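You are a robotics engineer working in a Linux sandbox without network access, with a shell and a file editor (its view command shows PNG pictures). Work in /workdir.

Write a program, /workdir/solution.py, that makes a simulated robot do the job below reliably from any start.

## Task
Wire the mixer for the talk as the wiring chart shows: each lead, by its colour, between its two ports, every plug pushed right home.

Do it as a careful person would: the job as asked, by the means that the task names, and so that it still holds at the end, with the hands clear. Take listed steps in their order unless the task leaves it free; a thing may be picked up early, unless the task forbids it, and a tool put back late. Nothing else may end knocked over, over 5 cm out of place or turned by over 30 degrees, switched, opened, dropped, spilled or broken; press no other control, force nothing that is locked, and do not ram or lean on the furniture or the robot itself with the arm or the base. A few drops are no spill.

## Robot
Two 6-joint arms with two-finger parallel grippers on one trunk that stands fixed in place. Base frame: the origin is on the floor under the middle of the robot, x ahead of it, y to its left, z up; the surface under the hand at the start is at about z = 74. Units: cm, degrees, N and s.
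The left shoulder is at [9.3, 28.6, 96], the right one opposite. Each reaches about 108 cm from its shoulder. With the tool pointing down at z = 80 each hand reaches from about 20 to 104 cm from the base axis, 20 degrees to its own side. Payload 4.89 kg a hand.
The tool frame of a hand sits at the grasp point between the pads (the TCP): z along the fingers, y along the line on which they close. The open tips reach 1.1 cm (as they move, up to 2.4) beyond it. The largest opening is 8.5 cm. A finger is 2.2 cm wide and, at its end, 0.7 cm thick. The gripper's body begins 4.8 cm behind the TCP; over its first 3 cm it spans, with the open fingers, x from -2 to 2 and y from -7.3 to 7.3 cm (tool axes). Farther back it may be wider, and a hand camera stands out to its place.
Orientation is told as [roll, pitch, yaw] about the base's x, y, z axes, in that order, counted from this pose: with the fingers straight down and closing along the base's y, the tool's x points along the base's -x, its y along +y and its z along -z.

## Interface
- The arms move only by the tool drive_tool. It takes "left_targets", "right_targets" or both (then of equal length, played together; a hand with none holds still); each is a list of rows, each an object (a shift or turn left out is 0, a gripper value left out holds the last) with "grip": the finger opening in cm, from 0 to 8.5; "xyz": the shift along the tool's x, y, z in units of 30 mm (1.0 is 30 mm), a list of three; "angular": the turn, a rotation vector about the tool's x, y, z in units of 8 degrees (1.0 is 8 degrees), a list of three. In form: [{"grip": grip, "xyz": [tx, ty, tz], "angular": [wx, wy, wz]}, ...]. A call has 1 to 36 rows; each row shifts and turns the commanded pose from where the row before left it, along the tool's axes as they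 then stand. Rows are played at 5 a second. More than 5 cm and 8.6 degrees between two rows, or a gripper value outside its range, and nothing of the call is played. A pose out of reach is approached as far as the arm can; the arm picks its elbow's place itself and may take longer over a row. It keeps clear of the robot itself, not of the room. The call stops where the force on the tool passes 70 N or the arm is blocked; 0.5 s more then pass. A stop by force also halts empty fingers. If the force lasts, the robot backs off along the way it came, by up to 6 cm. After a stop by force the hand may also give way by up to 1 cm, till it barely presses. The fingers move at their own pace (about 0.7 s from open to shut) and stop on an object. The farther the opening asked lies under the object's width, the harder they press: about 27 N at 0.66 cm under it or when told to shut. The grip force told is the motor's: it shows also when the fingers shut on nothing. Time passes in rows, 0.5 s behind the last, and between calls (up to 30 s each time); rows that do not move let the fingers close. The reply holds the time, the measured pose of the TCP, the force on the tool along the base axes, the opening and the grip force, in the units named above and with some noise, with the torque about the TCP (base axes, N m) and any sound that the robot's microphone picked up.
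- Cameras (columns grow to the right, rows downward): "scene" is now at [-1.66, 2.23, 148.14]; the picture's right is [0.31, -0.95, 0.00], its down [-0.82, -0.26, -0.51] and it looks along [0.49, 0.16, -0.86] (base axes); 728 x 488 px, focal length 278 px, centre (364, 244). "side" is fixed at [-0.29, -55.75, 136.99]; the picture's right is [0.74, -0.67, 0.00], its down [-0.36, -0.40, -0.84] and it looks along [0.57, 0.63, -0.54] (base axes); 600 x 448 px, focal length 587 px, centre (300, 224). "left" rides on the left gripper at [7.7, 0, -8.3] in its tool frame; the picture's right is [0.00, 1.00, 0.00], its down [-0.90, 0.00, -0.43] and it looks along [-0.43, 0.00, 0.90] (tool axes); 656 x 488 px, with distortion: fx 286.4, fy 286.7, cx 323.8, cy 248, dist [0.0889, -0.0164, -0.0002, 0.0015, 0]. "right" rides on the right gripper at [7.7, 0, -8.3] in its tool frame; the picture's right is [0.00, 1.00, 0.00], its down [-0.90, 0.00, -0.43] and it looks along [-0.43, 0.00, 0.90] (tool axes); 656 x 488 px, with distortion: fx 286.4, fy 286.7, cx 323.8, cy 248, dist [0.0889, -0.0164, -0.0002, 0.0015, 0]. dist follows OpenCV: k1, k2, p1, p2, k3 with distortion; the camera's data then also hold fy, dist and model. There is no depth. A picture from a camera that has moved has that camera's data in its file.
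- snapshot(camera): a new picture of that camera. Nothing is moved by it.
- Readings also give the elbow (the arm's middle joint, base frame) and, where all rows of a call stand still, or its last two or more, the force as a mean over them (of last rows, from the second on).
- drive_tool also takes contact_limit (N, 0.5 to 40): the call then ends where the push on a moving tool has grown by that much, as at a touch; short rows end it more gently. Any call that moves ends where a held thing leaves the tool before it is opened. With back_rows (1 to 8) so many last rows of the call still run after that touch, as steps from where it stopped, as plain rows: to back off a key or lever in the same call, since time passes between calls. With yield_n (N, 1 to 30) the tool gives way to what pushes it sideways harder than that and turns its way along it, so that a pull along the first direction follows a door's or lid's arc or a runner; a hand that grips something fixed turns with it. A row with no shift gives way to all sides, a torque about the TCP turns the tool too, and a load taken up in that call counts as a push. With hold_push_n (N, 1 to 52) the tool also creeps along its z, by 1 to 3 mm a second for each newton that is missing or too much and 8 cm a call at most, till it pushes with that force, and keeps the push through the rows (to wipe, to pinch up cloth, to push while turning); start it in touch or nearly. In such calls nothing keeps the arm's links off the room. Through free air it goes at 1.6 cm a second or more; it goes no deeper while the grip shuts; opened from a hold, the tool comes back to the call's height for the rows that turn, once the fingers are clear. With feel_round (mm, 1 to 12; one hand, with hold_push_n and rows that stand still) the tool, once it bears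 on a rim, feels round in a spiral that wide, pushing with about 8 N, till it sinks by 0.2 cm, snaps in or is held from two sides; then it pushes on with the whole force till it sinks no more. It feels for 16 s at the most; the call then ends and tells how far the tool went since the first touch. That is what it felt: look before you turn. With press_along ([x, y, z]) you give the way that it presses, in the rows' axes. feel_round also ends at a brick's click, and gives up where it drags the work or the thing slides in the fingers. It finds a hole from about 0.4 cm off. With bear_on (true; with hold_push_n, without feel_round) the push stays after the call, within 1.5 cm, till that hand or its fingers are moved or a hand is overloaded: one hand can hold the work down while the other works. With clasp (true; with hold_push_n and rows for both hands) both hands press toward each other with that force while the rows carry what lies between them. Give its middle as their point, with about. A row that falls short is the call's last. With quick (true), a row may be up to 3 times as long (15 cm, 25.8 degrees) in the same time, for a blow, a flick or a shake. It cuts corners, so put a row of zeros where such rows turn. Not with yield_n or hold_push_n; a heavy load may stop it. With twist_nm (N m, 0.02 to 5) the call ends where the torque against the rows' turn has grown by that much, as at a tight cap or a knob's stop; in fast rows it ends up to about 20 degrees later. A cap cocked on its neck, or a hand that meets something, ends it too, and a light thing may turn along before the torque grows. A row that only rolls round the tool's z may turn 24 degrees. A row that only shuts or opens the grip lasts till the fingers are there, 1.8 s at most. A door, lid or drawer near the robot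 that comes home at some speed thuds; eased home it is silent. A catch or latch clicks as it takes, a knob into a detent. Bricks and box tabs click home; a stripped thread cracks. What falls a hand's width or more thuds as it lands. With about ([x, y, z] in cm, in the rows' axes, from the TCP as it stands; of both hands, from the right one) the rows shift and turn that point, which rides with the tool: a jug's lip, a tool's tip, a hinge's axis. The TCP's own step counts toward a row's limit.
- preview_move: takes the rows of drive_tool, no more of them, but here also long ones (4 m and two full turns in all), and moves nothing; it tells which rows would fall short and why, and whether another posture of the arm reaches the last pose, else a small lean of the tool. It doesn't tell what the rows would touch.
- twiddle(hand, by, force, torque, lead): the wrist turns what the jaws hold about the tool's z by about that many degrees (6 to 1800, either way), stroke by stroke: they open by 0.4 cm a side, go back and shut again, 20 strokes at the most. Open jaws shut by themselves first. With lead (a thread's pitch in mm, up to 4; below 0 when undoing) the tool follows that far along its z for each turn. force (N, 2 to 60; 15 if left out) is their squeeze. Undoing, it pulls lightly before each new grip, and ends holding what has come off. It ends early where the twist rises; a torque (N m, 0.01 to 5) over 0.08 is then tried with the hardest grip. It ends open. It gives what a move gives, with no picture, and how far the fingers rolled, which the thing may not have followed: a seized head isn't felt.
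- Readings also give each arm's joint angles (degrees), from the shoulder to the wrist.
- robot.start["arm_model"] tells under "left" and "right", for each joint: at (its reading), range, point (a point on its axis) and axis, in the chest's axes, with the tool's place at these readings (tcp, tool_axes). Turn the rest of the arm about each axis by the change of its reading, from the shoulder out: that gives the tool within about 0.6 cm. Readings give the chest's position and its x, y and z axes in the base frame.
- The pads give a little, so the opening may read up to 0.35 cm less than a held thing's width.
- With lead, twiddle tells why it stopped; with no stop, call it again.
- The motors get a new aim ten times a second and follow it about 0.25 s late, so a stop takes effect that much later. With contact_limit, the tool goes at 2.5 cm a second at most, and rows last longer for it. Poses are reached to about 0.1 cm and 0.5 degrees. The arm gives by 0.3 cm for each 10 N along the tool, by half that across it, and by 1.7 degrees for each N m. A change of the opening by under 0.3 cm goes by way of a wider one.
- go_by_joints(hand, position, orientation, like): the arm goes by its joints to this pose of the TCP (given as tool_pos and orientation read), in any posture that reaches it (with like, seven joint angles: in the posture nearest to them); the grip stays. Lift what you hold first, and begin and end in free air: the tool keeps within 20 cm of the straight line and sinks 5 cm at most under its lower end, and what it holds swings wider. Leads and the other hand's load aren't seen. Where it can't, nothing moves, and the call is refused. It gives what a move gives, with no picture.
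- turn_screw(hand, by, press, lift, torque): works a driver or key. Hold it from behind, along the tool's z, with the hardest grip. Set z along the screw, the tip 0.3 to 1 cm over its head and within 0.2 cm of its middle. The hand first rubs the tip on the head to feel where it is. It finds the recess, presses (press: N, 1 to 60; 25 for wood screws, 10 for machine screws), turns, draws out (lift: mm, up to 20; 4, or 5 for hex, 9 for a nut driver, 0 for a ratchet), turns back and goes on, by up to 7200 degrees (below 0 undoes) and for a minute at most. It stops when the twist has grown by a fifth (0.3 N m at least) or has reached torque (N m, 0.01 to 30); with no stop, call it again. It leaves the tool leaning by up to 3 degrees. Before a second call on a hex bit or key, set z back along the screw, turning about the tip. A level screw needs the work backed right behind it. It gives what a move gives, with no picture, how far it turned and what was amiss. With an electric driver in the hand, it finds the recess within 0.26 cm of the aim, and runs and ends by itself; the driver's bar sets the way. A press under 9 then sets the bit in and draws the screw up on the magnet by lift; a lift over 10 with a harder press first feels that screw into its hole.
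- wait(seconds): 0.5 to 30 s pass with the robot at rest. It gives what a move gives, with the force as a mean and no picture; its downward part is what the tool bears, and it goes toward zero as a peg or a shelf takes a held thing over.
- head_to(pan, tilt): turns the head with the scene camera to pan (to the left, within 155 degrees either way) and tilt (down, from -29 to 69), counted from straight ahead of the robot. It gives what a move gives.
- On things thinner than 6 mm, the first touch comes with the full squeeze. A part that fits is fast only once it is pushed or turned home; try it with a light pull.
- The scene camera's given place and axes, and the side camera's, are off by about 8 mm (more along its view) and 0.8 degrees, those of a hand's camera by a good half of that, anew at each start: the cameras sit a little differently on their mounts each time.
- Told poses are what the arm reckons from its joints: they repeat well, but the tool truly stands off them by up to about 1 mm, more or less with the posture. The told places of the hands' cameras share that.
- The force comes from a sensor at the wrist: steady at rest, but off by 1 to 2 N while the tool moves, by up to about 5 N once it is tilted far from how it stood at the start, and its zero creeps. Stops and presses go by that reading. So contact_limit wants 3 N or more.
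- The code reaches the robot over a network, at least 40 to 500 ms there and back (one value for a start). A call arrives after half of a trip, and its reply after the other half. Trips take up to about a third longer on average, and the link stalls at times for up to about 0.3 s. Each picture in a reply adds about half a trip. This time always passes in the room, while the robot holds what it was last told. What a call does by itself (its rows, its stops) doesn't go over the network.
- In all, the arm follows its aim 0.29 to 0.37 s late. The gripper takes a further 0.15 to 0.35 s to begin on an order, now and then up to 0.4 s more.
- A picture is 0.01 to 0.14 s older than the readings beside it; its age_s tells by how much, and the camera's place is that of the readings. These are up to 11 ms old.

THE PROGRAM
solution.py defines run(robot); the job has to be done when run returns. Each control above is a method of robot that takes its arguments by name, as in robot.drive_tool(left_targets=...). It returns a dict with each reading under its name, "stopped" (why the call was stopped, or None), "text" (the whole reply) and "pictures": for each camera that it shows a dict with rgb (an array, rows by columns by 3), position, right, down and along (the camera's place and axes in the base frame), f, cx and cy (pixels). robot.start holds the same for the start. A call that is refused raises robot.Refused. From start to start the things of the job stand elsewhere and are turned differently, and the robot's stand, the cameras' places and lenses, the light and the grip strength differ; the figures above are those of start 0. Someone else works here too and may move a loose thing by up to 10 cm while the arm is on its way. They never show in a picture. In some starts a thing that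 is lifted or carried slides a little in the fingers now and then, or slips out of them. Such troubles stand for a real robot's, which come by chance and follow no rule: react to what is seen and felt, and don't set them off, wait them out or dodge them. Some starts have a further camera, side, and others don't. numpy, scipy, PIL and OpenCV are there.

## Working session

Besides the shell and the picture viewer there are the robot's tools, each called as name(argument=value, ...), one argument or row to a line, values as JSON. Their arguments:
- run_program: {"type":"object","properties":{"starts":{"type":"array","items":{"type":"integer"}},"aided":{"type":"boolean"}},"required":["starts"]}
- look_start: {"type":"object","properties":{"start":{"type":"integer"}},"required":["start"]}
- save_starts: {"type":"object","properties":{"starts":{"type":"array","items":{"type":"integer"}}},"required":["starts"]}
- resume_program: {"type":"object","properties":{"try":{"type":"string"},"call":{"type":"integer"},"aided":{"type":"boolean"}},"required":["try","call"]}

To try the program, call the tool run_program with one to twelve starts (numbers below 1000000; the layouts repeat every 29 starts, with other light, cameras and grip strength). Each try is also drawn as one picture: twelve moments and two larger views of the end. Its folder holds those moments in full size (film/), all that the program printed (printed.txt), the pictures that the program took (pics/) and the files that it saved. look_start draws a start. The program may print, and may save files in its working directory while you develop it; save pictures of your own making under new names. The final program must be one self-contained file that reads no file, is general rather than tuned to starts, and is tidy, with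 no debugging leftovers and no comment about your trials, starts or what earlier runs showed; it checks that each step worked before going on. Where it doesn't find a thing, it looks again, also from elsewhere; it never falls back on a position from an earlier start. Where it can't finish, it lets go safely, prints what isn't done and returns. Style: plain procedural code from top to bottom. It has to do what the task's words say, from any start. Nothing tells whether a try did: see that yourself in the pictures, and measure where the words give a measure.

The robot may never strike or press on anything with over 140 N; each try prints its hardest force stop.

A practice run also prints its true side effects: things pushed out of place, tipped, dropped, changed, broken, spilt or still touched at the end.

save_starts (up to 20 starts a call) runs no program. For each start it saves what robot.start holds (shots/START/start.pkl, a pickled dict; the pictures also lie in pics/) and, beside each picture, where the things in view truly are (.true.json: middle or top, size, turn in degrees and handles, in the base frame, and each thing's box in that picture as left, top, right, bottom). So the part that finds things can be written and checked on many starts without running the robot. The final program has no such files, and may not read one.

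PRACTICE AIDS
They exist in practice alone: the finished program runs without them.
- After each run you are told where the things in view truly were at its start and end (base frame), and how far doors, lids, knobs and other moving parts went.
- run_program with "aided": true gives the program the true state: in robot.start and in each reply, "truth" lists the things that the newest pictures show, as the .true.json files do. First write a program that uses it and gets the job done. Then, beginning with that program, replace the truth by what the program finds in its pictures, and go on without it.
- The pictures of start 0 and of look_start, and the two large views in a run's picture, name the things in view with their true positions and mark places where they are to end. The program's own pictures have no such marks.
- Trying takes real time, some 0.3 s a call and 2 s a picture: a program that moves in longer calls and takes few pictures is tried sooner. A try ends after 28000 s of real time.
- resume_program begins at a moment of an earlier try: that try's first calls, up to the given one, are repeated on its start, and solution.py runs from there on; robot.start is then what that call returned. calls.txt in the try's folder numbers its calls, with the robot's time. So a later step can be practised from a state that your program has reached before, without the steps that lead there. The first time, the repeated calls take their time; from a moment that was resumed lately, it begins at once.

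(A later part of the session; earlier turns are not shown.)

View /workdir/tmp/a.png

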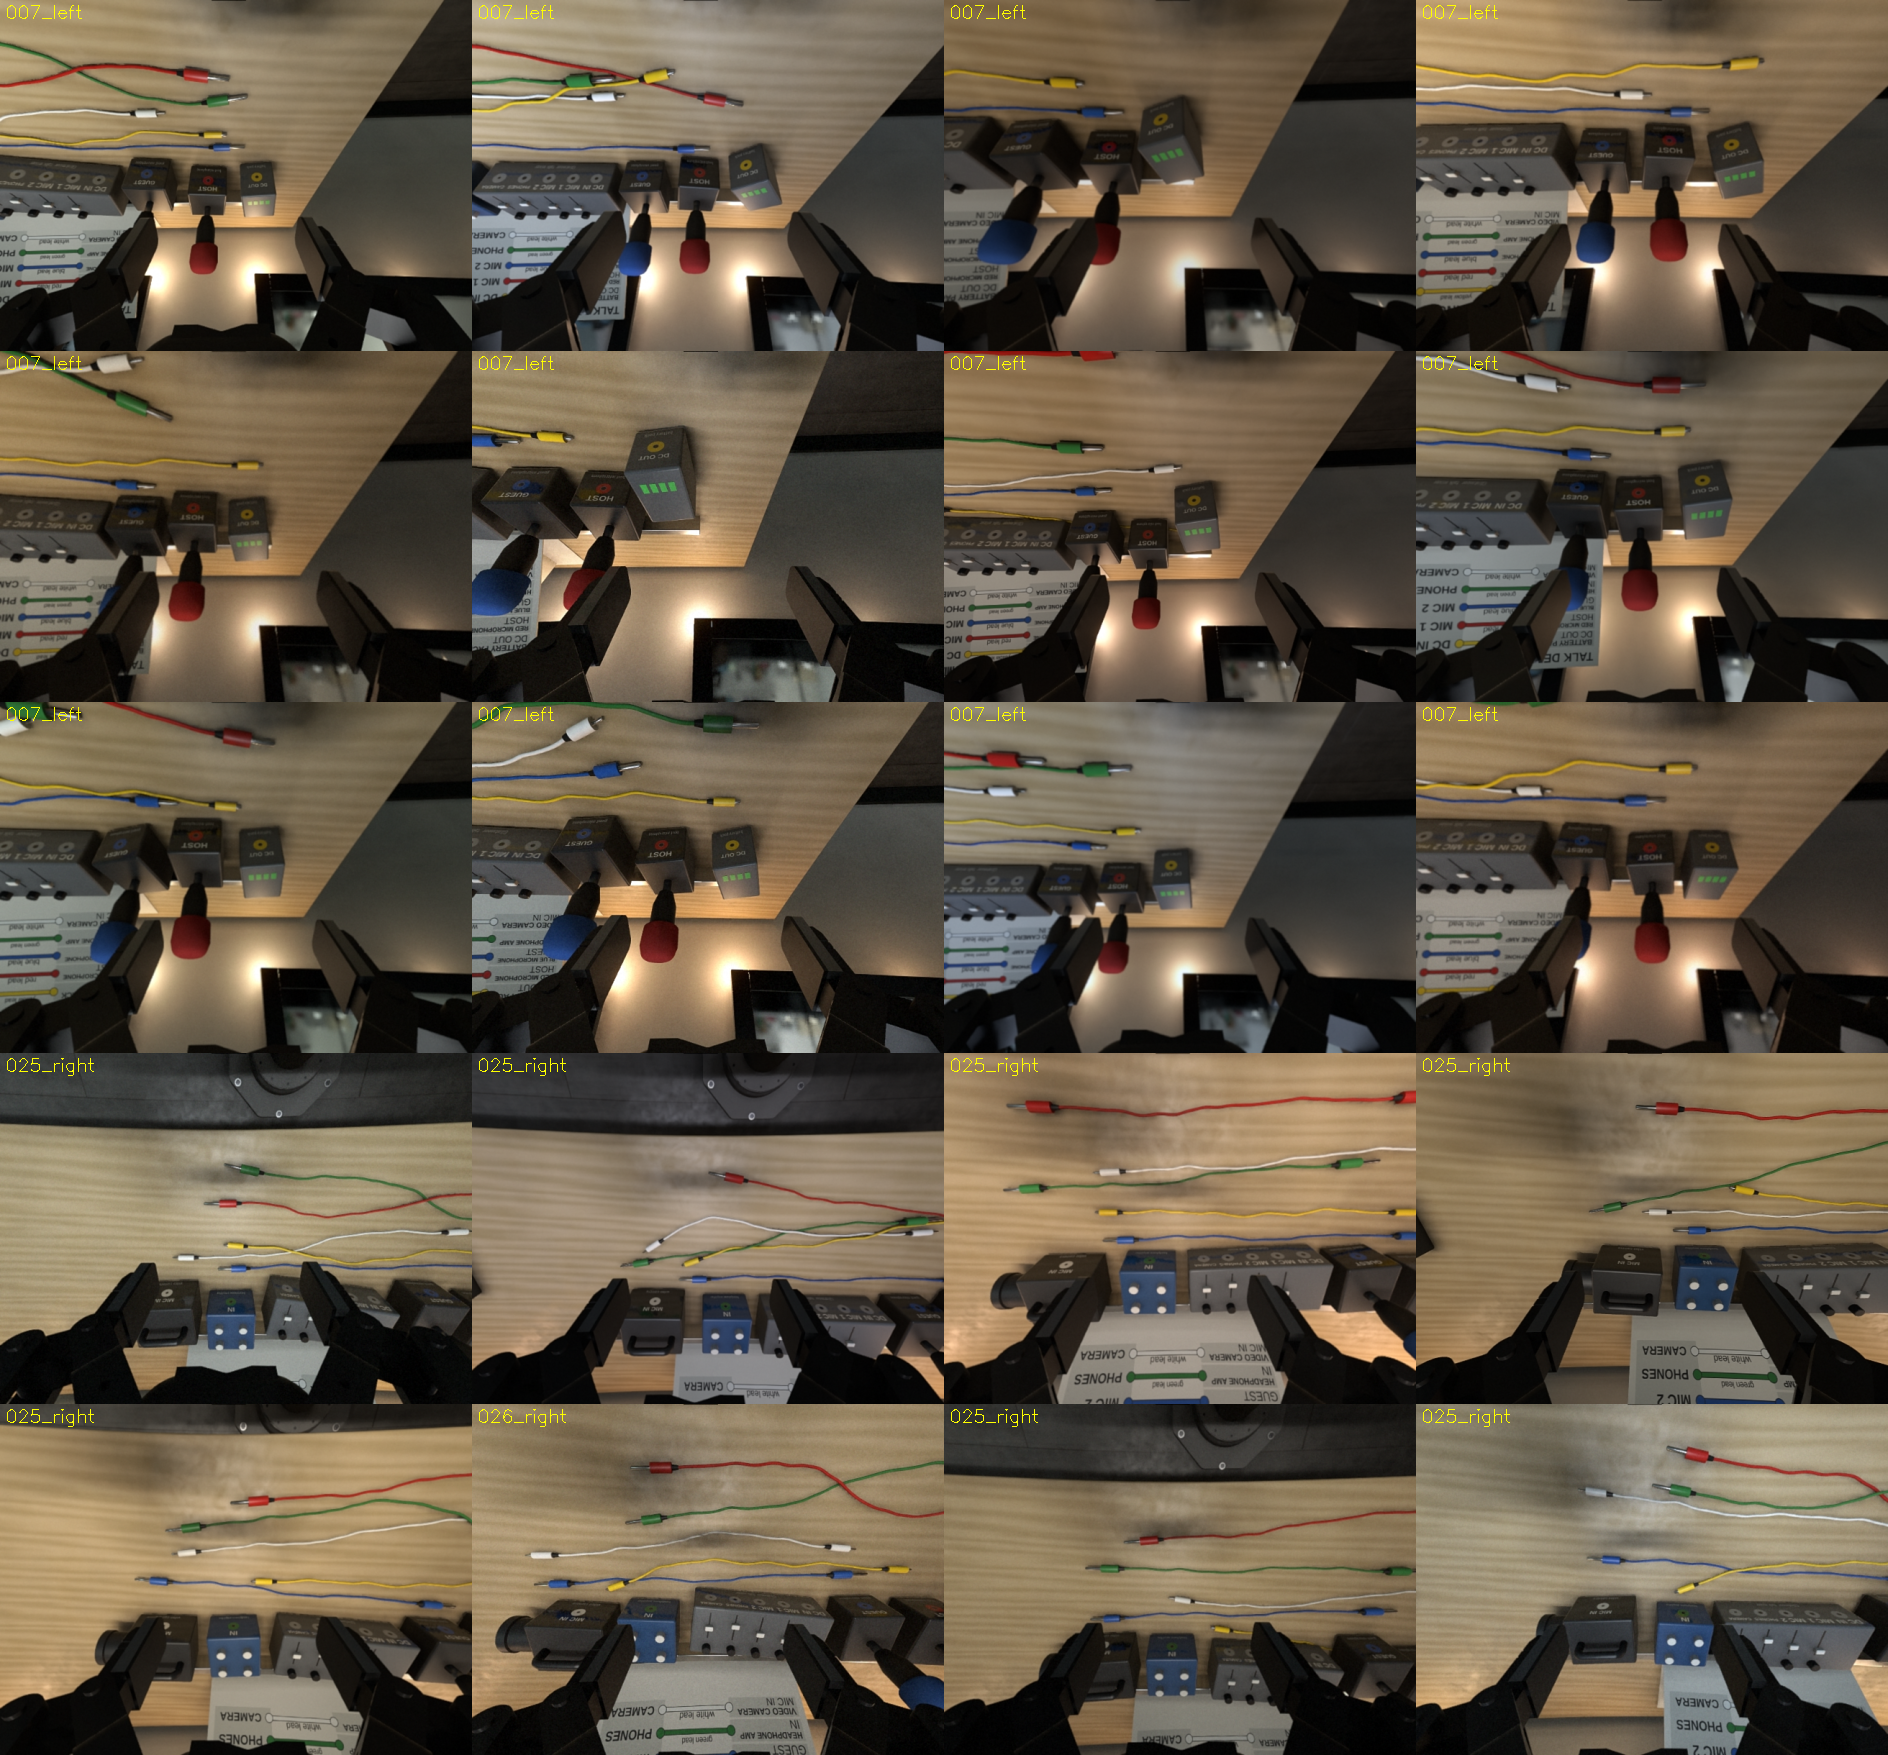

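```bash
cd /workdir
mkdir -p src; cat > src/10_head.py <<'E'
"""Wire the talk desk: five leads, each between its device and its port on the mixer."""
import cv2
import numpy as np
from scipy import ndimage
from scipy.optimize import least_squares
from scipy.spatial.transform import Rotation

# The wiring chart, in the order of the mixer's ports from left to right. The port of each
# device is ringed in the colour of its lead. Lengths are in cm, angles in degrees.
CHART = {
    'yellow': ('battery pack', 'DC IN'),
    'red': ('host microphone', 'MIC 1'),
    'blue': ('guest microphone', 'MIC 2'),
    'green': ('headphone amplifier', 'PHONES'),
    'white': ('video camera', 'CAMERA'),
}
COLOURS = list(CHART)

# Plugs: a coloured barrel with a metal pin in front and a black boot behind.
RADIUS = {'yellow': 0.55, 'red': 0.7, 'blue': 0.7, 'green': 0.7, 'white': 0.55}
PIN = {'yellow': 1.0, 'red': 3.0, 'blue': 3.0, 'green': 3.0, 'white': 1.4}
BARREL, BOOT, CABLE = 3.3, 0.9, 48.0

# Devices: how far the case reaches to the right and to the left of its port, and its height.
CASES = {'yellow': (3.5, 3.5, 8.8), 'red': (4.0, 4.0, 7.8), 'blue': (4.0, 4.0, 7.8),
         'green': (5.0, 5.0, 7.8), 'white': (6.0, 6.0, 9.0), 'mixer': (12.0, 12.0, 7.8)}
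CASE_DEPTH, PORT_HEIGHT, PORT_PITCH, RING = 10.0, 4.2, 4.5, 1.11

# Hands.
HANDS = {'left': 1, 'right': -1}
DOWN = np.diag([-1.0, 1.0, -1.0])
UP = np.array([0.0, 0.0, 1.0])
CAMERA_AT = np.array([7.7, 0.0, -8.3])
FINGERTIP, PAD = 2.44, 1.1
TILT = 15.0
WIDE = 8.5


# ---------------------------------------------------------------- geometry and cameras

def ahead(yaw):
    return np.array([np.cos(np.radians(yaw)), np.sin(np.radians(yaw)), 0.0])


def beside(yaw):
    return ahead(yaw + 90.0)


def wrap(angle):
    return (angle + 180.0) % 360.0 - 180.0


def tool_axes(yaw, tilt=0.0, roll=0.0):
    """Axes of a hand that heads along yaw, with its fingers tilted forward and rolled about that heading."""
    return Rotation.from_euler('yxz', [-tilt, roll, yaw], degrees=True).as_matrix() @ DOWN


def mounted(picture, mount):
    """The picture with its camera's pose corrected by a shift and a turn in the camera's own axes."""
    told = np.array([picture['right'], picture['down'], picture['along']], float)
    return dict(picture, eye=np.array(picture['position'], float) + mount[:3] @ told,
                axes=Rotation.from_rotvec(mount[3:]).as_matrix().T @ told)


def project(view, points):
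    q = (np.asarray(points, float) - view['eye']) @ view['axes'].T
    depth = np.maximum(q[..., 2], 0.01)
    x, y = q[..., 0] / depth, q[..., 1] / depth
    k1, k2, p1, p2, k3 = view.get('dist', np.zeros(5))
    r2 = np.minimum(x * x + y * y, 3.0)
    gain = 1 + r2 * (k1 + r2 * (k2 + r2 * k3))
    u = x * gain + 2 * p1 * x * y + p2 * (r2 + 2 * x * x)
    v = y * gain + 2 * p2 * x * y + p1 * (r2 + 2 * y * y)
    return np.stack([view['cx'] + view['f'] * u, view['cy'] + view.get('fy', view['f']) * v], -1)


def lookup(image, pixels):
    """Values of an image at fractional pixels, zero outside it."""
    grid = np.clip(pixels, -9, 9999).astype(np.float32).reshape(-1, pixels.shape[-2], 2)
    values = cv2.remap(image, grid[..., 0], grid[..., 1], cv2.INTER_LINEAR)
    return values.reshape(pixels.shape[:-1] + image.shape[2:])


def sample(view, points, image=None):
    return lookup(view['image'] if image is None else image, project(view, points))


def level_grid(x_range, y_range, z, step):
    x, y = np.meshgrid(np.arange(*x_range, step), np.arange(*y_range, step), indexing='ij')
    return np.stack([x, y, np.full_like(x, z)], -1)
E
cat > src/20_ports.py <<'E'


# ---------------------------------------------------------------- finding ports

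def tint(rgb, colour):
    """How strongly picture values show the colour of a ring; 'grey' and 'white' go by brightness."""
    r, g, b = rgb[..., 0], rgb[..., 1], rgb[..., 2]
    if colour == 'yellow':
        return (r + g) / 2 - b
    if colour == 'red':
        return r - (g + b) / 2
    if colour == 'green':
        return g - (r + 2 * b) / 3
    if colour == 'blue':
        return b - (r + g) / 2
    return (r + g + b) / 3


def ring_scores(view, centres, yaw, colour):
    """For each centre, how clearly an upright ring of that colour with a dark hole stands there."""
    shade = tint(view['image'], colour)
    light = tint(view['image'], 'grey')
    middle = project(view, centres)
    sideways = project(view, centres + beside(yaw)) - middle
    upward = project(view, centres + UP) - middle
    inner, outer, bright = [], [], []
    for angle in np.arange(12) * np.pi / 6:
        spoke = np.cos(angle) * sideways + np.sin(angle) * upward
        inner.append(lookup(shade, middle + 0.74 * spoke))
        outer.append(lookup(shade, middle + 1.38 * spoke))
        bright.append(lookup(light, middle + 1.38 * spoke))
    inner, outer, face = np.array(inner), np.array(outer), np.median(bright, 0)
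    contrast = np.sort(inner - outer, 0)[1:5].mean(0)
    hole = np.median(inner, 0) - lookup(shade, middle)
    spread = np.subtract(*np.sort(inner, 0)[[-2, 1]])
    return np.clip(np.minimum(contrast, 2 * hole) / (0.5 * spread + 0.1 * face + 3), 0, None)


def fit_ring(view, centre, yaw, colour):
    """Trace the rim of a ring that stands near centre; gives its pixels, its middle and the share that fits."""
    angles = np.arange(60) * np.pi / 30
    radii = np.arange(0.6, 1.56, 0.02)
    spokes = np.outer(np.cos(angles), beside(yaw)) + np.outer(np.sin(angles), UP)
    terms = np.column_stack([np.ones(60)] + [wave(k * angles) for k in (1, 2) for wave in (np.cos, np.sin)])
    shade = tint(view['image'], colour)
    for _ in range(3):
        polar = sample(view, centre + spokes[:, None] * radii[:, None], shade)
        drop = -np.gradient(ndimage.gaussian_filter(polar, (0.5, 3.0), mode=('wrap', 'nearest')), axis=1)
        drop[:, :8] = drop[:, -3:] = 0
        near = abs(np.arange(len(radii)) - drop.argmax(1)[:, None]) < 10
        edge = np.clip(drop - 0.5 * drop.max(1, keepdims=True), 0, None) * near + 1e-9
        rim = edge @ radii / edge.sum(1)
        weight = np.ones(60)
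        for scale in (0.2, 0.1, 0.05, 0.04, 0.04, 0.04):
            shape = np.linalg.lstsq(terms * weight[:, None], rim * weight, rcond=None)[0]
            miss = rim - terms @ shape
            weight = 1 / (1 + (miss / scale) ** 2)
        good = abs(miss) < 0.06
        points = (centre + spokes * rim[:, None])[good]
        centre = centre + shape[1] * beside(yaw) + shape[2] * UP
    share = good.mean() if abs(shape[0] - RING) < 0.15 and np.hypot(*shape[3:]) < 0.3 else 0.0
    return points, centre, share


def slot(colour):
    """How far to the left of the mixer's middle a lead's port lies."""
    return (2 - COLOURS.index(colour)) * PORT_PITCH


def best_ring(views, grid, colour):
    """The clearest ring of a colour on a level grid of centres: its score, place and rough heading."""
    scores = np.array([np.max([ring_scores(view, grid, yaw, colour) for view in views], 0) for yaw in (0, 25)])
    turn, row, column = np.unravel_index(scores.argmax(), scores.shape)
    return scores.max(), grid[row, column], 25.0 * turn


def best_mixer(views, grid, plugged=()):
    """The best place on a level grid for the mixer's row of ports, some of which may hold their plugs."""
    step = grid[1, 0, 0] - grid[0, 0, 0]
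    rings = np.minimum(np.max([ring_scores(view, grid, 0, 'grey') for view in views], 0), 2.0)
    marks = {colour: ndimage.maximum_filter(rings, 3) for colour in COLOURS}
    best = (-1.0, None, 0.0)
    for yaw in np.arange(-30, 30.1, 1.0):
        total = np.zeros(rings.shape, np.float32)
        for colour in COLOURS:
            offset = slot(colour) * beside(yaw) / step
            shift = np.float32([[1, 0, -offset[1]], [0, 1, -offset[0]]])
            total += cv2.warpAffine(marks[colour].astype(np.float32), shift, rings.shape[::-1])
        total = cv2.blur(total, (3, 3))
        if total.max() / 5 > best[0]:
            best = (total.max() / 5, grid[np.unravel_index(total.argmax(), total.shape)], yaw)
    return best
E
cat > tmp/lib.py <<'E'
import glob, pickle, json, sys, time
for f in sorted(glob.glob('/workdir/src/[1-8]*.py')): exec(compile(open(f).read(), f, 'exec'))
def save(f,im): cv2.imwrite(f,np.ascontiguousarray(im[:,:,::-1]) if im.ndim==3 else im)
def mkview(p, mount=np.zeros(6)):
    v=mounted(p,mount); v['image']=cv2.GaussianBlur(p['rgb'].astype(np.float32),(0,0),0.7); return v
def load(path):
    p=json.load(open(path[:-4]+'.json'))
    for k in ('position','right','down','along','dist'):
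        if k in p: p[k]=np.array(p[k],float)
    p['rgb']=cv2.imread(path)[:,:,::-1].copy(); return p
def tile(ims,n):
    ims=list(ims)
    while len(ims)%n: ims.append(np.zeros_like(ims[0]))
    return np.vstack([np.hstack(ims[i:i+n]) for i in range(0,len(ims),n)])
E
cat > tmp/t4.py <<'E'
exec(open('tmp/lib.py').read())
for d in sorted(glob.glob('runs/006_*')):
    L=pickle.load(open(d+'/log.pkl','rb'))
    V=[mkview(L[i]['pic']) for i in (0,1,5,6)]
    t=time.time()
    g=level_grid((38,72),(-62,62),78.2,0.2)
    s,c,y=best_mixer(V,g)
    out=f'{d[-2:]} mix {s:.1f} {c[:2].round(1)} {y:.0f} |'
    for col in COLOURS:
        side=1 if col in('yellow','red','blue') else -1
        g=level_grid((c[0]-15,c[0]+12),sorted((c[1]+side*13,c[1]+side*55)),78.2,0.2)
        s,p,yy=best_ring(V,g,col)
        sc=np.max([ring_scores(v,g,0,col) for v in V],0); sc[np.linalg.norm(g-p,axis=-1)<2]=0
        out+=f' {col[0]} {s:.1f}/{sc.max():.1f} {(p-c)[:2].round(1)}'
    print(out, f'{time.time()-t:.1f}s')
E
python3 tmp/t4.py
```

```text
30 mix 2.0 [59.  -1.8] -9 | y 5.6/2.5 [ 0.4 40.8] r 4.2/4.0 [ 0.4 40.8] b 3.4/0.5 [-1.2 18.4] g 2.4/0.6 [  1.4 -20.6] w 9.7/0.3 [ -0.6 -33.2] 2.8s
31 mix 2.0 [60.2  3.2] 0 | y 5.3/2.3 [-4.6 39.2] r 4.1/3.7 [-4.4 39.2] b 3.5/3.0 [-1.  18.4] g 2.4/2.3 [  0.2 -20.2] w 9.3/9.3 [  0.8 -35.6] 3.2s
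33 mix 2.0 [49. -8.] 2 | y 5.8/2.5 [-4.  39.8] r 4.6/4.3 [-4. 40.] b 3.6/0.2 [ 0.2 18.4] g 2.8/0.4 [  1. -19.] w 10.0/0.3 [  1.8 -34.8] 3.1s
34 mix 2.0 [50.   7.4] 3 | y 5.3/1.0 [ 0.2 40.2] r 4.3/3.1 [ 0.2 40.2] b 2.4/2.3 [ 0.6 18.8] g 3.2/0.6 [ -1.  -19.4] w 9.7/0.4 [ -0.8 -33.2] 2.7s
38 mix 2.0 [54. -1.] -5 | y 4.7/2.2 [ 1.2 37.4] r 3.5/3.5 [-0.6 27.8] b 2.6/0.4 [-0.8 17.8] g 2.6/1.2 [ -0.4 -21. ] w 9.5/0.8 [ -0.2 -34.6] 2.9s
41 mix 2.0 [ 47.8 -12. ] -5 | y 4.2/2.6 [-6.4 39.6] r 4.2/3.2 [ 1.4 30.6] b 3.2/0.4 [ 0.4 18.6] g 2.9/0.5 [  1.6 -20. ] w 8.8/0.3 [  2.2 -33.2] 2.9s
42 mix 2.0 [61.2 -2. ] -2 | y 4.9/3.0 [-9.8 39. ] r 4.8/4.0 [ 0.8 30. ] b 2.6/0.3 [-1.8 18.6] g 2.5/0.4 [ -1.8 -21.4] w 7.8/0.6 [ -2.4 -34.8] 2.6s
44 mix 2.0 [50.8  3.4] 0 | y 4.2/2.9 [-3.8 38.6] r 4.6/3.3 [-1.4 29. ] b 2.9/0.2 [-2.  19.6] g 2.5/0.3 [  0.  -18.8] w 9.6/0.3 [ -1.4 -34. ] 2.6s
49 mix 2.0 [50.8 -1.8] 0 | y 5.7/2.3 [-1.  40.4] r 4.5/4.0 [-3.  30.2] b 2.8/0.2 [-0.6 17.2] g 2.2/0.5 [ -2.4 -20.2] w 8.6/0.4 [ -1.8 -34.8] 2.7s
50 mix 2.0 [50.6 -2.6] -2 | y 5.5/2.8 [-0.6 41. ] r 4.8/3.8 [-0.6 29.4] b 2.7/0.4 [-3.  18.4] g 2.6/0.3 [ -1.2 -19.2] w 8.8/0.4 [ -1.8 -34. ] 2.4s
52 mix 2.0 [61.4 -7. ] 0 | y 4.3/2.6 [-6. 40.] r 4.0/3.3 [-2.  29.4] b 2.5/0.3 [-1.4 17.6] g 2.4/0.1 [ -0.2 -19.4] w 10.3/0.8 [ -1.4 -34.4] 2.7s
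54 mix 1.9 [49.8  3.4] 1 | y 4.3/2.2 [ 0.4 41. ] r 4.4/3.5 [ 0.6 30.6] b 1.8/0.8 [-1. 20.] g 2.4/0.6 [ -0.8 -20.2] w 9.8/2.1 [ -0.6 -34.4] 2.8s
```

```bash
cd /workdir && ls -la . src tmp runs | head -100 && cat src/10_head.py && cat src/20_ports.py
```

```text
.:
total 40
drwxr-xr-x  8 agent agent 4096 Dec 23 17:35 .
drwxr-xr-x 22 root  root  4096 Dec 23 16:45 ..
drwxr-xr-x  2 agent agent 4096 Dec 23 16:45 pics
drwxr-xr-x 17 agent agent 4096 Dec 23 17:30 runs
drwxr-xr-x 31 agent agent 4096 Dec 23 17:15 shots
-rw-r--r--  1 agent agent 2442 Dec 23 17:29 solution.py
drwxr-xr-x  2 agent agent 4096 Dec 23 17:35 src
drwxr-xr-x  3 agent agent 4096 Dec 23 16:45 start0
drwxr-xr-x  2 agent agent 4096 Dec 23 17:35 tmp

runs:
total 68
drwxr-xr-x 17 agent agent 4096 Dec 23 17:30 .
drwxr-xr-x  8 agent agent 4096 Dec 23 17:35 ..
drwxr-xr-x  4 agent agent 4096 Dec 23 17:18 003_start0
drwxr-xr-x  4 agent agent 4096 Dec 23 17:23 004_start0
drwxr-xr-x  4 agent agent 4096 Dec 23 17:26 005_start0
drwxr-xr-x  4 agent agent 4096 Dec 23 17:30 006_start30
drwxr-xr-x  4 agent agent 4096 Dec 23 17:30 006_start31
drwxr-xr-x  4 agent agent 4096 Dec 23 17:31 006_start33
drwxr-xr-x  4 agent agent 4096 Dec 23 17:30 006_start34
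drwxr-xr-x  4 agent agent 4096 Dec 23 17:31 006_start38
drwxr-xr-x  4 agent agent 4096 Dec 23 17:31 006_start41
drwxr-xr-x  4 agent agent 4096 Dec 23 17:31 006_start42
drwxr-xr-x  4 agent agent 4096 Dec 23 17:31 006_start44
drwxr-xr-x  4 agent agent 4096 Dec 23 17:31 006_start49
drwxr-xr-x  4 agent agent 4096 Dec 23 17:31 006_start50
drwxr-xr-x  4 agent agent 4096 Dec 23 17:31 006_start52
drwxr-xr-x  4 agent agent 4096 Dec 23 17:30 006_start54

src:
total 20
drwxr-xr-x 2 agent agent 4096 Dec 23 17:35 .
drwxr-xr-x 8 agent agent 4096 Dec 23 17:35 ..
-rw-r--r-- 1 agent agent 3549 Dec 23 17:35 10_head.py
-rw-r--r-- 1 agent agent 4471 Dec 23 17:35 20_ports.py

tmp:
total 42140
drwxr-xr-x 2 agent agent    4096 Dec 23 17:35 .
drwxr-xr-x 8 agent agent    4096 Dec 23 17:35 ..
-rw-r--r-- 1 agent agent 4139475 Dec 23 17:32 a.png
-rw-r--r-- 1 agent agent    1822 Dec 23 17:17 base.py
-rw-r--r-- 1 agent agent    1598 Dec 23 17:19 cam.py
-rw-r--r-- 1 agent agent     737 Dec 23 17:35 lib.py
-rw-r--r-- 1 agent agent     435 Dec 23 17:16 m.py
-rw-r--r-- 1 agent agent    1234 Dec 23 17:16 m2.py
-rw-r--r-- 1 agent agent     467 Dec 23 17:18 mont.py
-rw-r--r-- 1 agent agent     636 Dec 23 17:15 ov.py
-rw-r--r-- 1 agent agent 5478541 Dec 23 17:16 rect_0.png
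-rw-r--r-- 1 agent agent 5475648 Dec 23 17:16 rect_15.png
-rw-r--r-- 1 agent agent    1345 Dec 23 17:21 ring.py
-rw-r--r-- 1 agent agent 3050091 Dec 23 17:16 scene_0.png
-rw-r--r-- 1 agent agent 3093410 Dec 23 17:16 scene_12.png
-rw-r--r-- 1 agent agent 3103310 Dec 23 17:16 scene_18.png
-rw-r--r-- 1 agent agent 2824737 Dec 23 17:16 scene_24.png
-rw-r--r-- 1 agent agent 3177940 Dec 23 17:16 scene_6.png
-rw-r--r-- 1 agent agent 2444590 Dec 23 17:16 side_0.png
-rw-r--r-- 1 agent agent 2674084 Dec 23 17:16 side_12.png
-rw-r--r-- 1 agent agent 2586212 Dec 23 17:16 side_18.png
-rw-r--r-- 1 agent agent 2499777 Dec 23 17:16 side_24.png
-rw-r--r-- 1 agent agent 2523614 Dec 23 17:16 side_6.png
-rw-r--r-- 1 agent agent    1115 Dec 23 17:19 t1.py
-rw-r--r-- 1 agent agent    1848 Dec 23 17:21 t2.py
-rw-r--r-- 1 agent agent     792 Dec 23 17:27 t3.py
-rw-r--r-- 1 agent agent     714 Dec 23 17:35 t4.py
"""Wire the talk desk: five leads, each between its device and its port on the mixer."""
import cv2
import numpy as np
from scipy import ndimage
from scipy.optimize import least_squares
from scipy.spatial.transform import Rotation

# The wiring chart, in the order of the mixer's ports from left to right. The port of each
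# device is ringed in the colour of its lead. Lengths are in cm, angles in degrees.
CHART = {
    'yellow': ('battery pack', 'DC IN'),
    'red': ('host microphone', 'MIC 1'),
    'blue': ('guest microphone', 'MIC 2'),
    'green': ('headphone amplifier', 'PHONES'),
    'white': ('video camera', 'CAMERA'),
}
COLOURS = list(CHART)

# Plugs: a coloured barrel with a metal pin in front and a black boot behind.
RADIUS = {'yellow': 0.55, 'red': 0.7, 'blue': 0.7, 'green': 0.7, 'white': 0.55}
PIN = {'yellow': 1.0, 'red': 3.0, 'blue': 3.0, 'green': 3.0, 'white': 1.4}
BARREL, BOOT, CABLE = 3.3, 0.9, 48.0

# Devices: how far the case reaches to the right and to the left of its port, and its height.
CASES = {'yellow': (3.5, 3.5, 8.8), 'red': (4.0, 4.0, 7.8), 'blue': (4.0, 4.0, 7.8),
         'green': (5.0, 5.0, 7.8), 'white': (6.0, 6.0, 9.0), 'mixer': (12.0, 12.0, 7.8)}
CASE_DEPTH, PORT_HEIGHT, PORT_PITCH, RING = 10.0, 4.2, 4.5, 1.11

# Hands.
HANDS = {'left': 1, 'right': -1}
DOWN = np.diag([-1.0, 1.0, -1.0])
UP = np.array([0.0, 0.0, 1.0])
CAMERA_AT = np.array([7.7, 0.0, -8.3])
FINGERTIP, PAD = 2.44, 1.1
TILT = 15.0
WIDE = 8.5


# ---------------------------------------------------------------- geometry and cameras

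def ahead(yaw):
    return np.array([np.cos(np.radians(yaw)), np.sin(np.radians(yaw)), 0.0])


def beside(yaw):
    return ahead(yaw + 90.0)


def wrap(angle):
    return (angle + 180.0) % 360.0 - 180.0


def tool_axes(yaw, tilt=0.0, roll=0.0):
    """Axes of a hand that heads along yaw, with its fingers tilted forward and rolled about that heading."""
    return Rotation.from_euler('yxz', [-tilt, roll, yaw], degrees=True).as_matrix() @ DOWN


def mounted(picture, mount):
    """The picture with its camera's pose corrected by a shift and a turn in the camera's own axes."""
    told = np.array([picture['right'], picture['down'], picture['along']], float)
    return dict(picture, eye=np.array(picture['position'], float) + mount[:3] @ told,
                axes=Rotation.from_rotvec(mount[3:]).as_matrix().T @ told)


def project(view, points):
    q = (np.asarray(points, float) - view['eye']) @ view['axes'].T
    depth = np.maximum(q[..., 2], 0.01)
    x, y = q[..., 0] / depth, q[..., 1] / depth
    k1, k2, p1, p2, k3 = view.get('dist', np.zeros(5))
    r2 = np.minimum(x * x + y * y, 3.0)
    gain = 1 + r2 * (k1 + r2 * (k2 + r2 * k3))
    u = x * gain + 2 * p1 * x * y + p2 * (r2 + 2 * x * x)
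    v = y * gain + 2 * p2 * x * y + p1 * (r2 + 2 * y * y)
    return np.stack([view['cx'] + view['f'] * u, view['cy'] + view.get('fy', view['f']) * v], -1)


def lookup(image, pixels):
    """Values of an image at fractional pixels, zero outside it."""
    grid = np.clip(pixels, -9, 9999).astype(np.float32).reshape(-1, pixels.shape[-2], 2)
    values = cv2.remap(image, grid[..., 0], grid[..., 1], cv2.INTER_LINEAR)
    return values.reshape(pixels.shape[:-1] + image.shape[2:])


def sample(view, points, image=None):
    return lookup(view['image'] if image is None else image, project(view, points))


def level_grid(x_range, y_range, z, step):
    x, y = np.meshgrid(np.arange(*x_range, step), np.arange(*y_range, step), indexing='ij')
    return np.stack([x, y, np.full_like(x, z)], -1)


# ---------------------------------------------------------------- finding ports

def tint(rgb, colour):
    """How strongly picture values show the colour of a ring; 'grey' and 'white' go by brightness."""
    r, g, b = rgb[..., 0], rgb[..., 1], rgb[..., 2]
    if colour == 'yellow':
        return (r + g) / 2 - b
    if colour == 'red':
        return r - (g + b) / 2
    if colour == 'green':
        return g - (r + 2 * b) / 3
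    if colour == 'blue':
        return b - (r + g) / 2
    return (r + g + b) / 3


def ring_scores(view, centres, yaw, colour):
    """For each centre, how clearly an upright ring of that colour with a dark hole stands there."""
    shade = tint(view['image'], colour)
    light = tint(view['image'], 'grey')
    middle = project(view, centres)
    sideways = project(view, centres + beside(yaw)) - middle
    upward = project(view, centres + UP) - middle
    inner, outer, bright = [], [], []
    for angle in np.arange(12) * np.pi / 6:
        spoke = np.cos(angle) * sideways + np.sin(angle) * upward
        inner.append(lookup(shade, middle + 0.74 * spoke))
        outer.append(lookup(shade, middle + 1.38 * spoke))
        bright.append(lookup(light, middle + 1.38 * spoke))
    inner, outer, face = np.array(inner), np.array(outer), np.median(bright, 0)
    contrast = np.sort(inner - outer, 0)[1:5].mean(0)
    hole = np.median(inner, 0) - lookup(shade, middle)
    spread = np.subtract(*np.sort(inner, 0)[[-2, 1]])
    return np.clip(np.minimum(contrast, 2 * hole) / (0.5 * spread + 0.1 * face + 3), 0, None)


def fit_ring(view, centre, yaw, colour):
    """Trace the rim of a ring that stands near centre; gives its pixels, its middle and the share that fits."""
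    angles = np.arange(60) * np.pi / 30
    radii = np.arange(0.6, 1.56, 0.02)
    spokes = np.outer(np.cos(angles), beside(yaw)) + np.outer(np.sin(angles), UP)
    terms = np.column_stack([np.ones(60)] + [wave(k * angles) for k in (1, 2) for wave in (np.cos, np.sin)])
    shade = tint(view['image'], colour)
    for _ in range(3):
        polar = sample(view, centre + spokes[:, None] * radii[:, None], shade)
        drop = -np.gradient(ndimage.gaussian_filter(polar, (0.5, 3.0), mode=('wrap', 'nearest')), axis=1)
        drop[:, :8] = drop[:, -3:] = 0
        near = abs(np.arange(len(radii)) - drop.argmax(1)[:, None]) < 10
        edge = np.clip(drop - 0.5 * drop.max(1, keepdims=True), 0, None) * near + 1e-9
        rim = edge @ radii / edge.sum(1)
        weight = np.ones(60)
        for scale in (0.2, 0.1, 0.05, 0.04, 0.04, 0.04):
            shape = np.linalg.lstsq(terms * weight[:, None], rim * weight, rcond=None)[0]
            miss = rim - terms @ shape
            weight = 1 / (1 + (miss / scale) ** 2)
        good = abs(miss) < 0.06
        points = (centre + spokes * rim[:, None])[good]
        centre = centre + shape[1] * beside(yaw) + shape[2] * UP
    share = good.mean() if abs(shape[0] - RING) < 0.15 and np.hypot(*shape[3:]) < 0.3 else 0.0
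    return points, centre, share


def slot(colour):
    """How far to the left of the mixer's middle a lead's port lies."""
    return (2 - COLOURS.index(colour)) * PORT_PITCH


def best_ring(views, grid, colour):
    """The clearest ring of a colour on a level grid of centres: its score, place and rough heading."""
    scores = np.array([np.max([ring_scores(view, grid, yaw, colour) for view in views], 0) for yaw in (0, 25)])
    turn, row, column = np.unravel_index(scores.argmax(), scores.shape)
    return scores.max(), grid[row, column], 25.0 * turn


def best_mixer(views, grid, plugged=()):
    """The best place on a level grid for the mixer's row of ports, some of which may hold their plugs."""
    step = grid[1, 0, 0] - grid[0, 0, 0]
    rings = np.minimum(np.max([ring_scores(view, grid, 0, 'grey') for view in views], 0), 2.0)
    marks = {colour: ndimage.maximum_filter(rings, 3) for colour in COLOURS}
    best = (-1.0, None, 0.0)
    for yaw in np.arange(-30, 30.1, 1.0):
        total = np.zeros(rings.shape, np.float32)
        for colour in COLOURS:
            offset = slot(colour) * beside(yaw) / step
            shift = np.float32([[1, 0, -offset[1]], [0, 1, -offset[0]]])
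            total += cv2.warpAffine(marks[colour].astype(np.float32), shift, rings.shape[::-1])
        total = cv2.blur(total, (3, 3))
        if total.max() / 5 > best[0]:
            best = (total.max() / 5, grid[np.unravel_index(total.argmax(), total.shape)], yaw)
    return best
```

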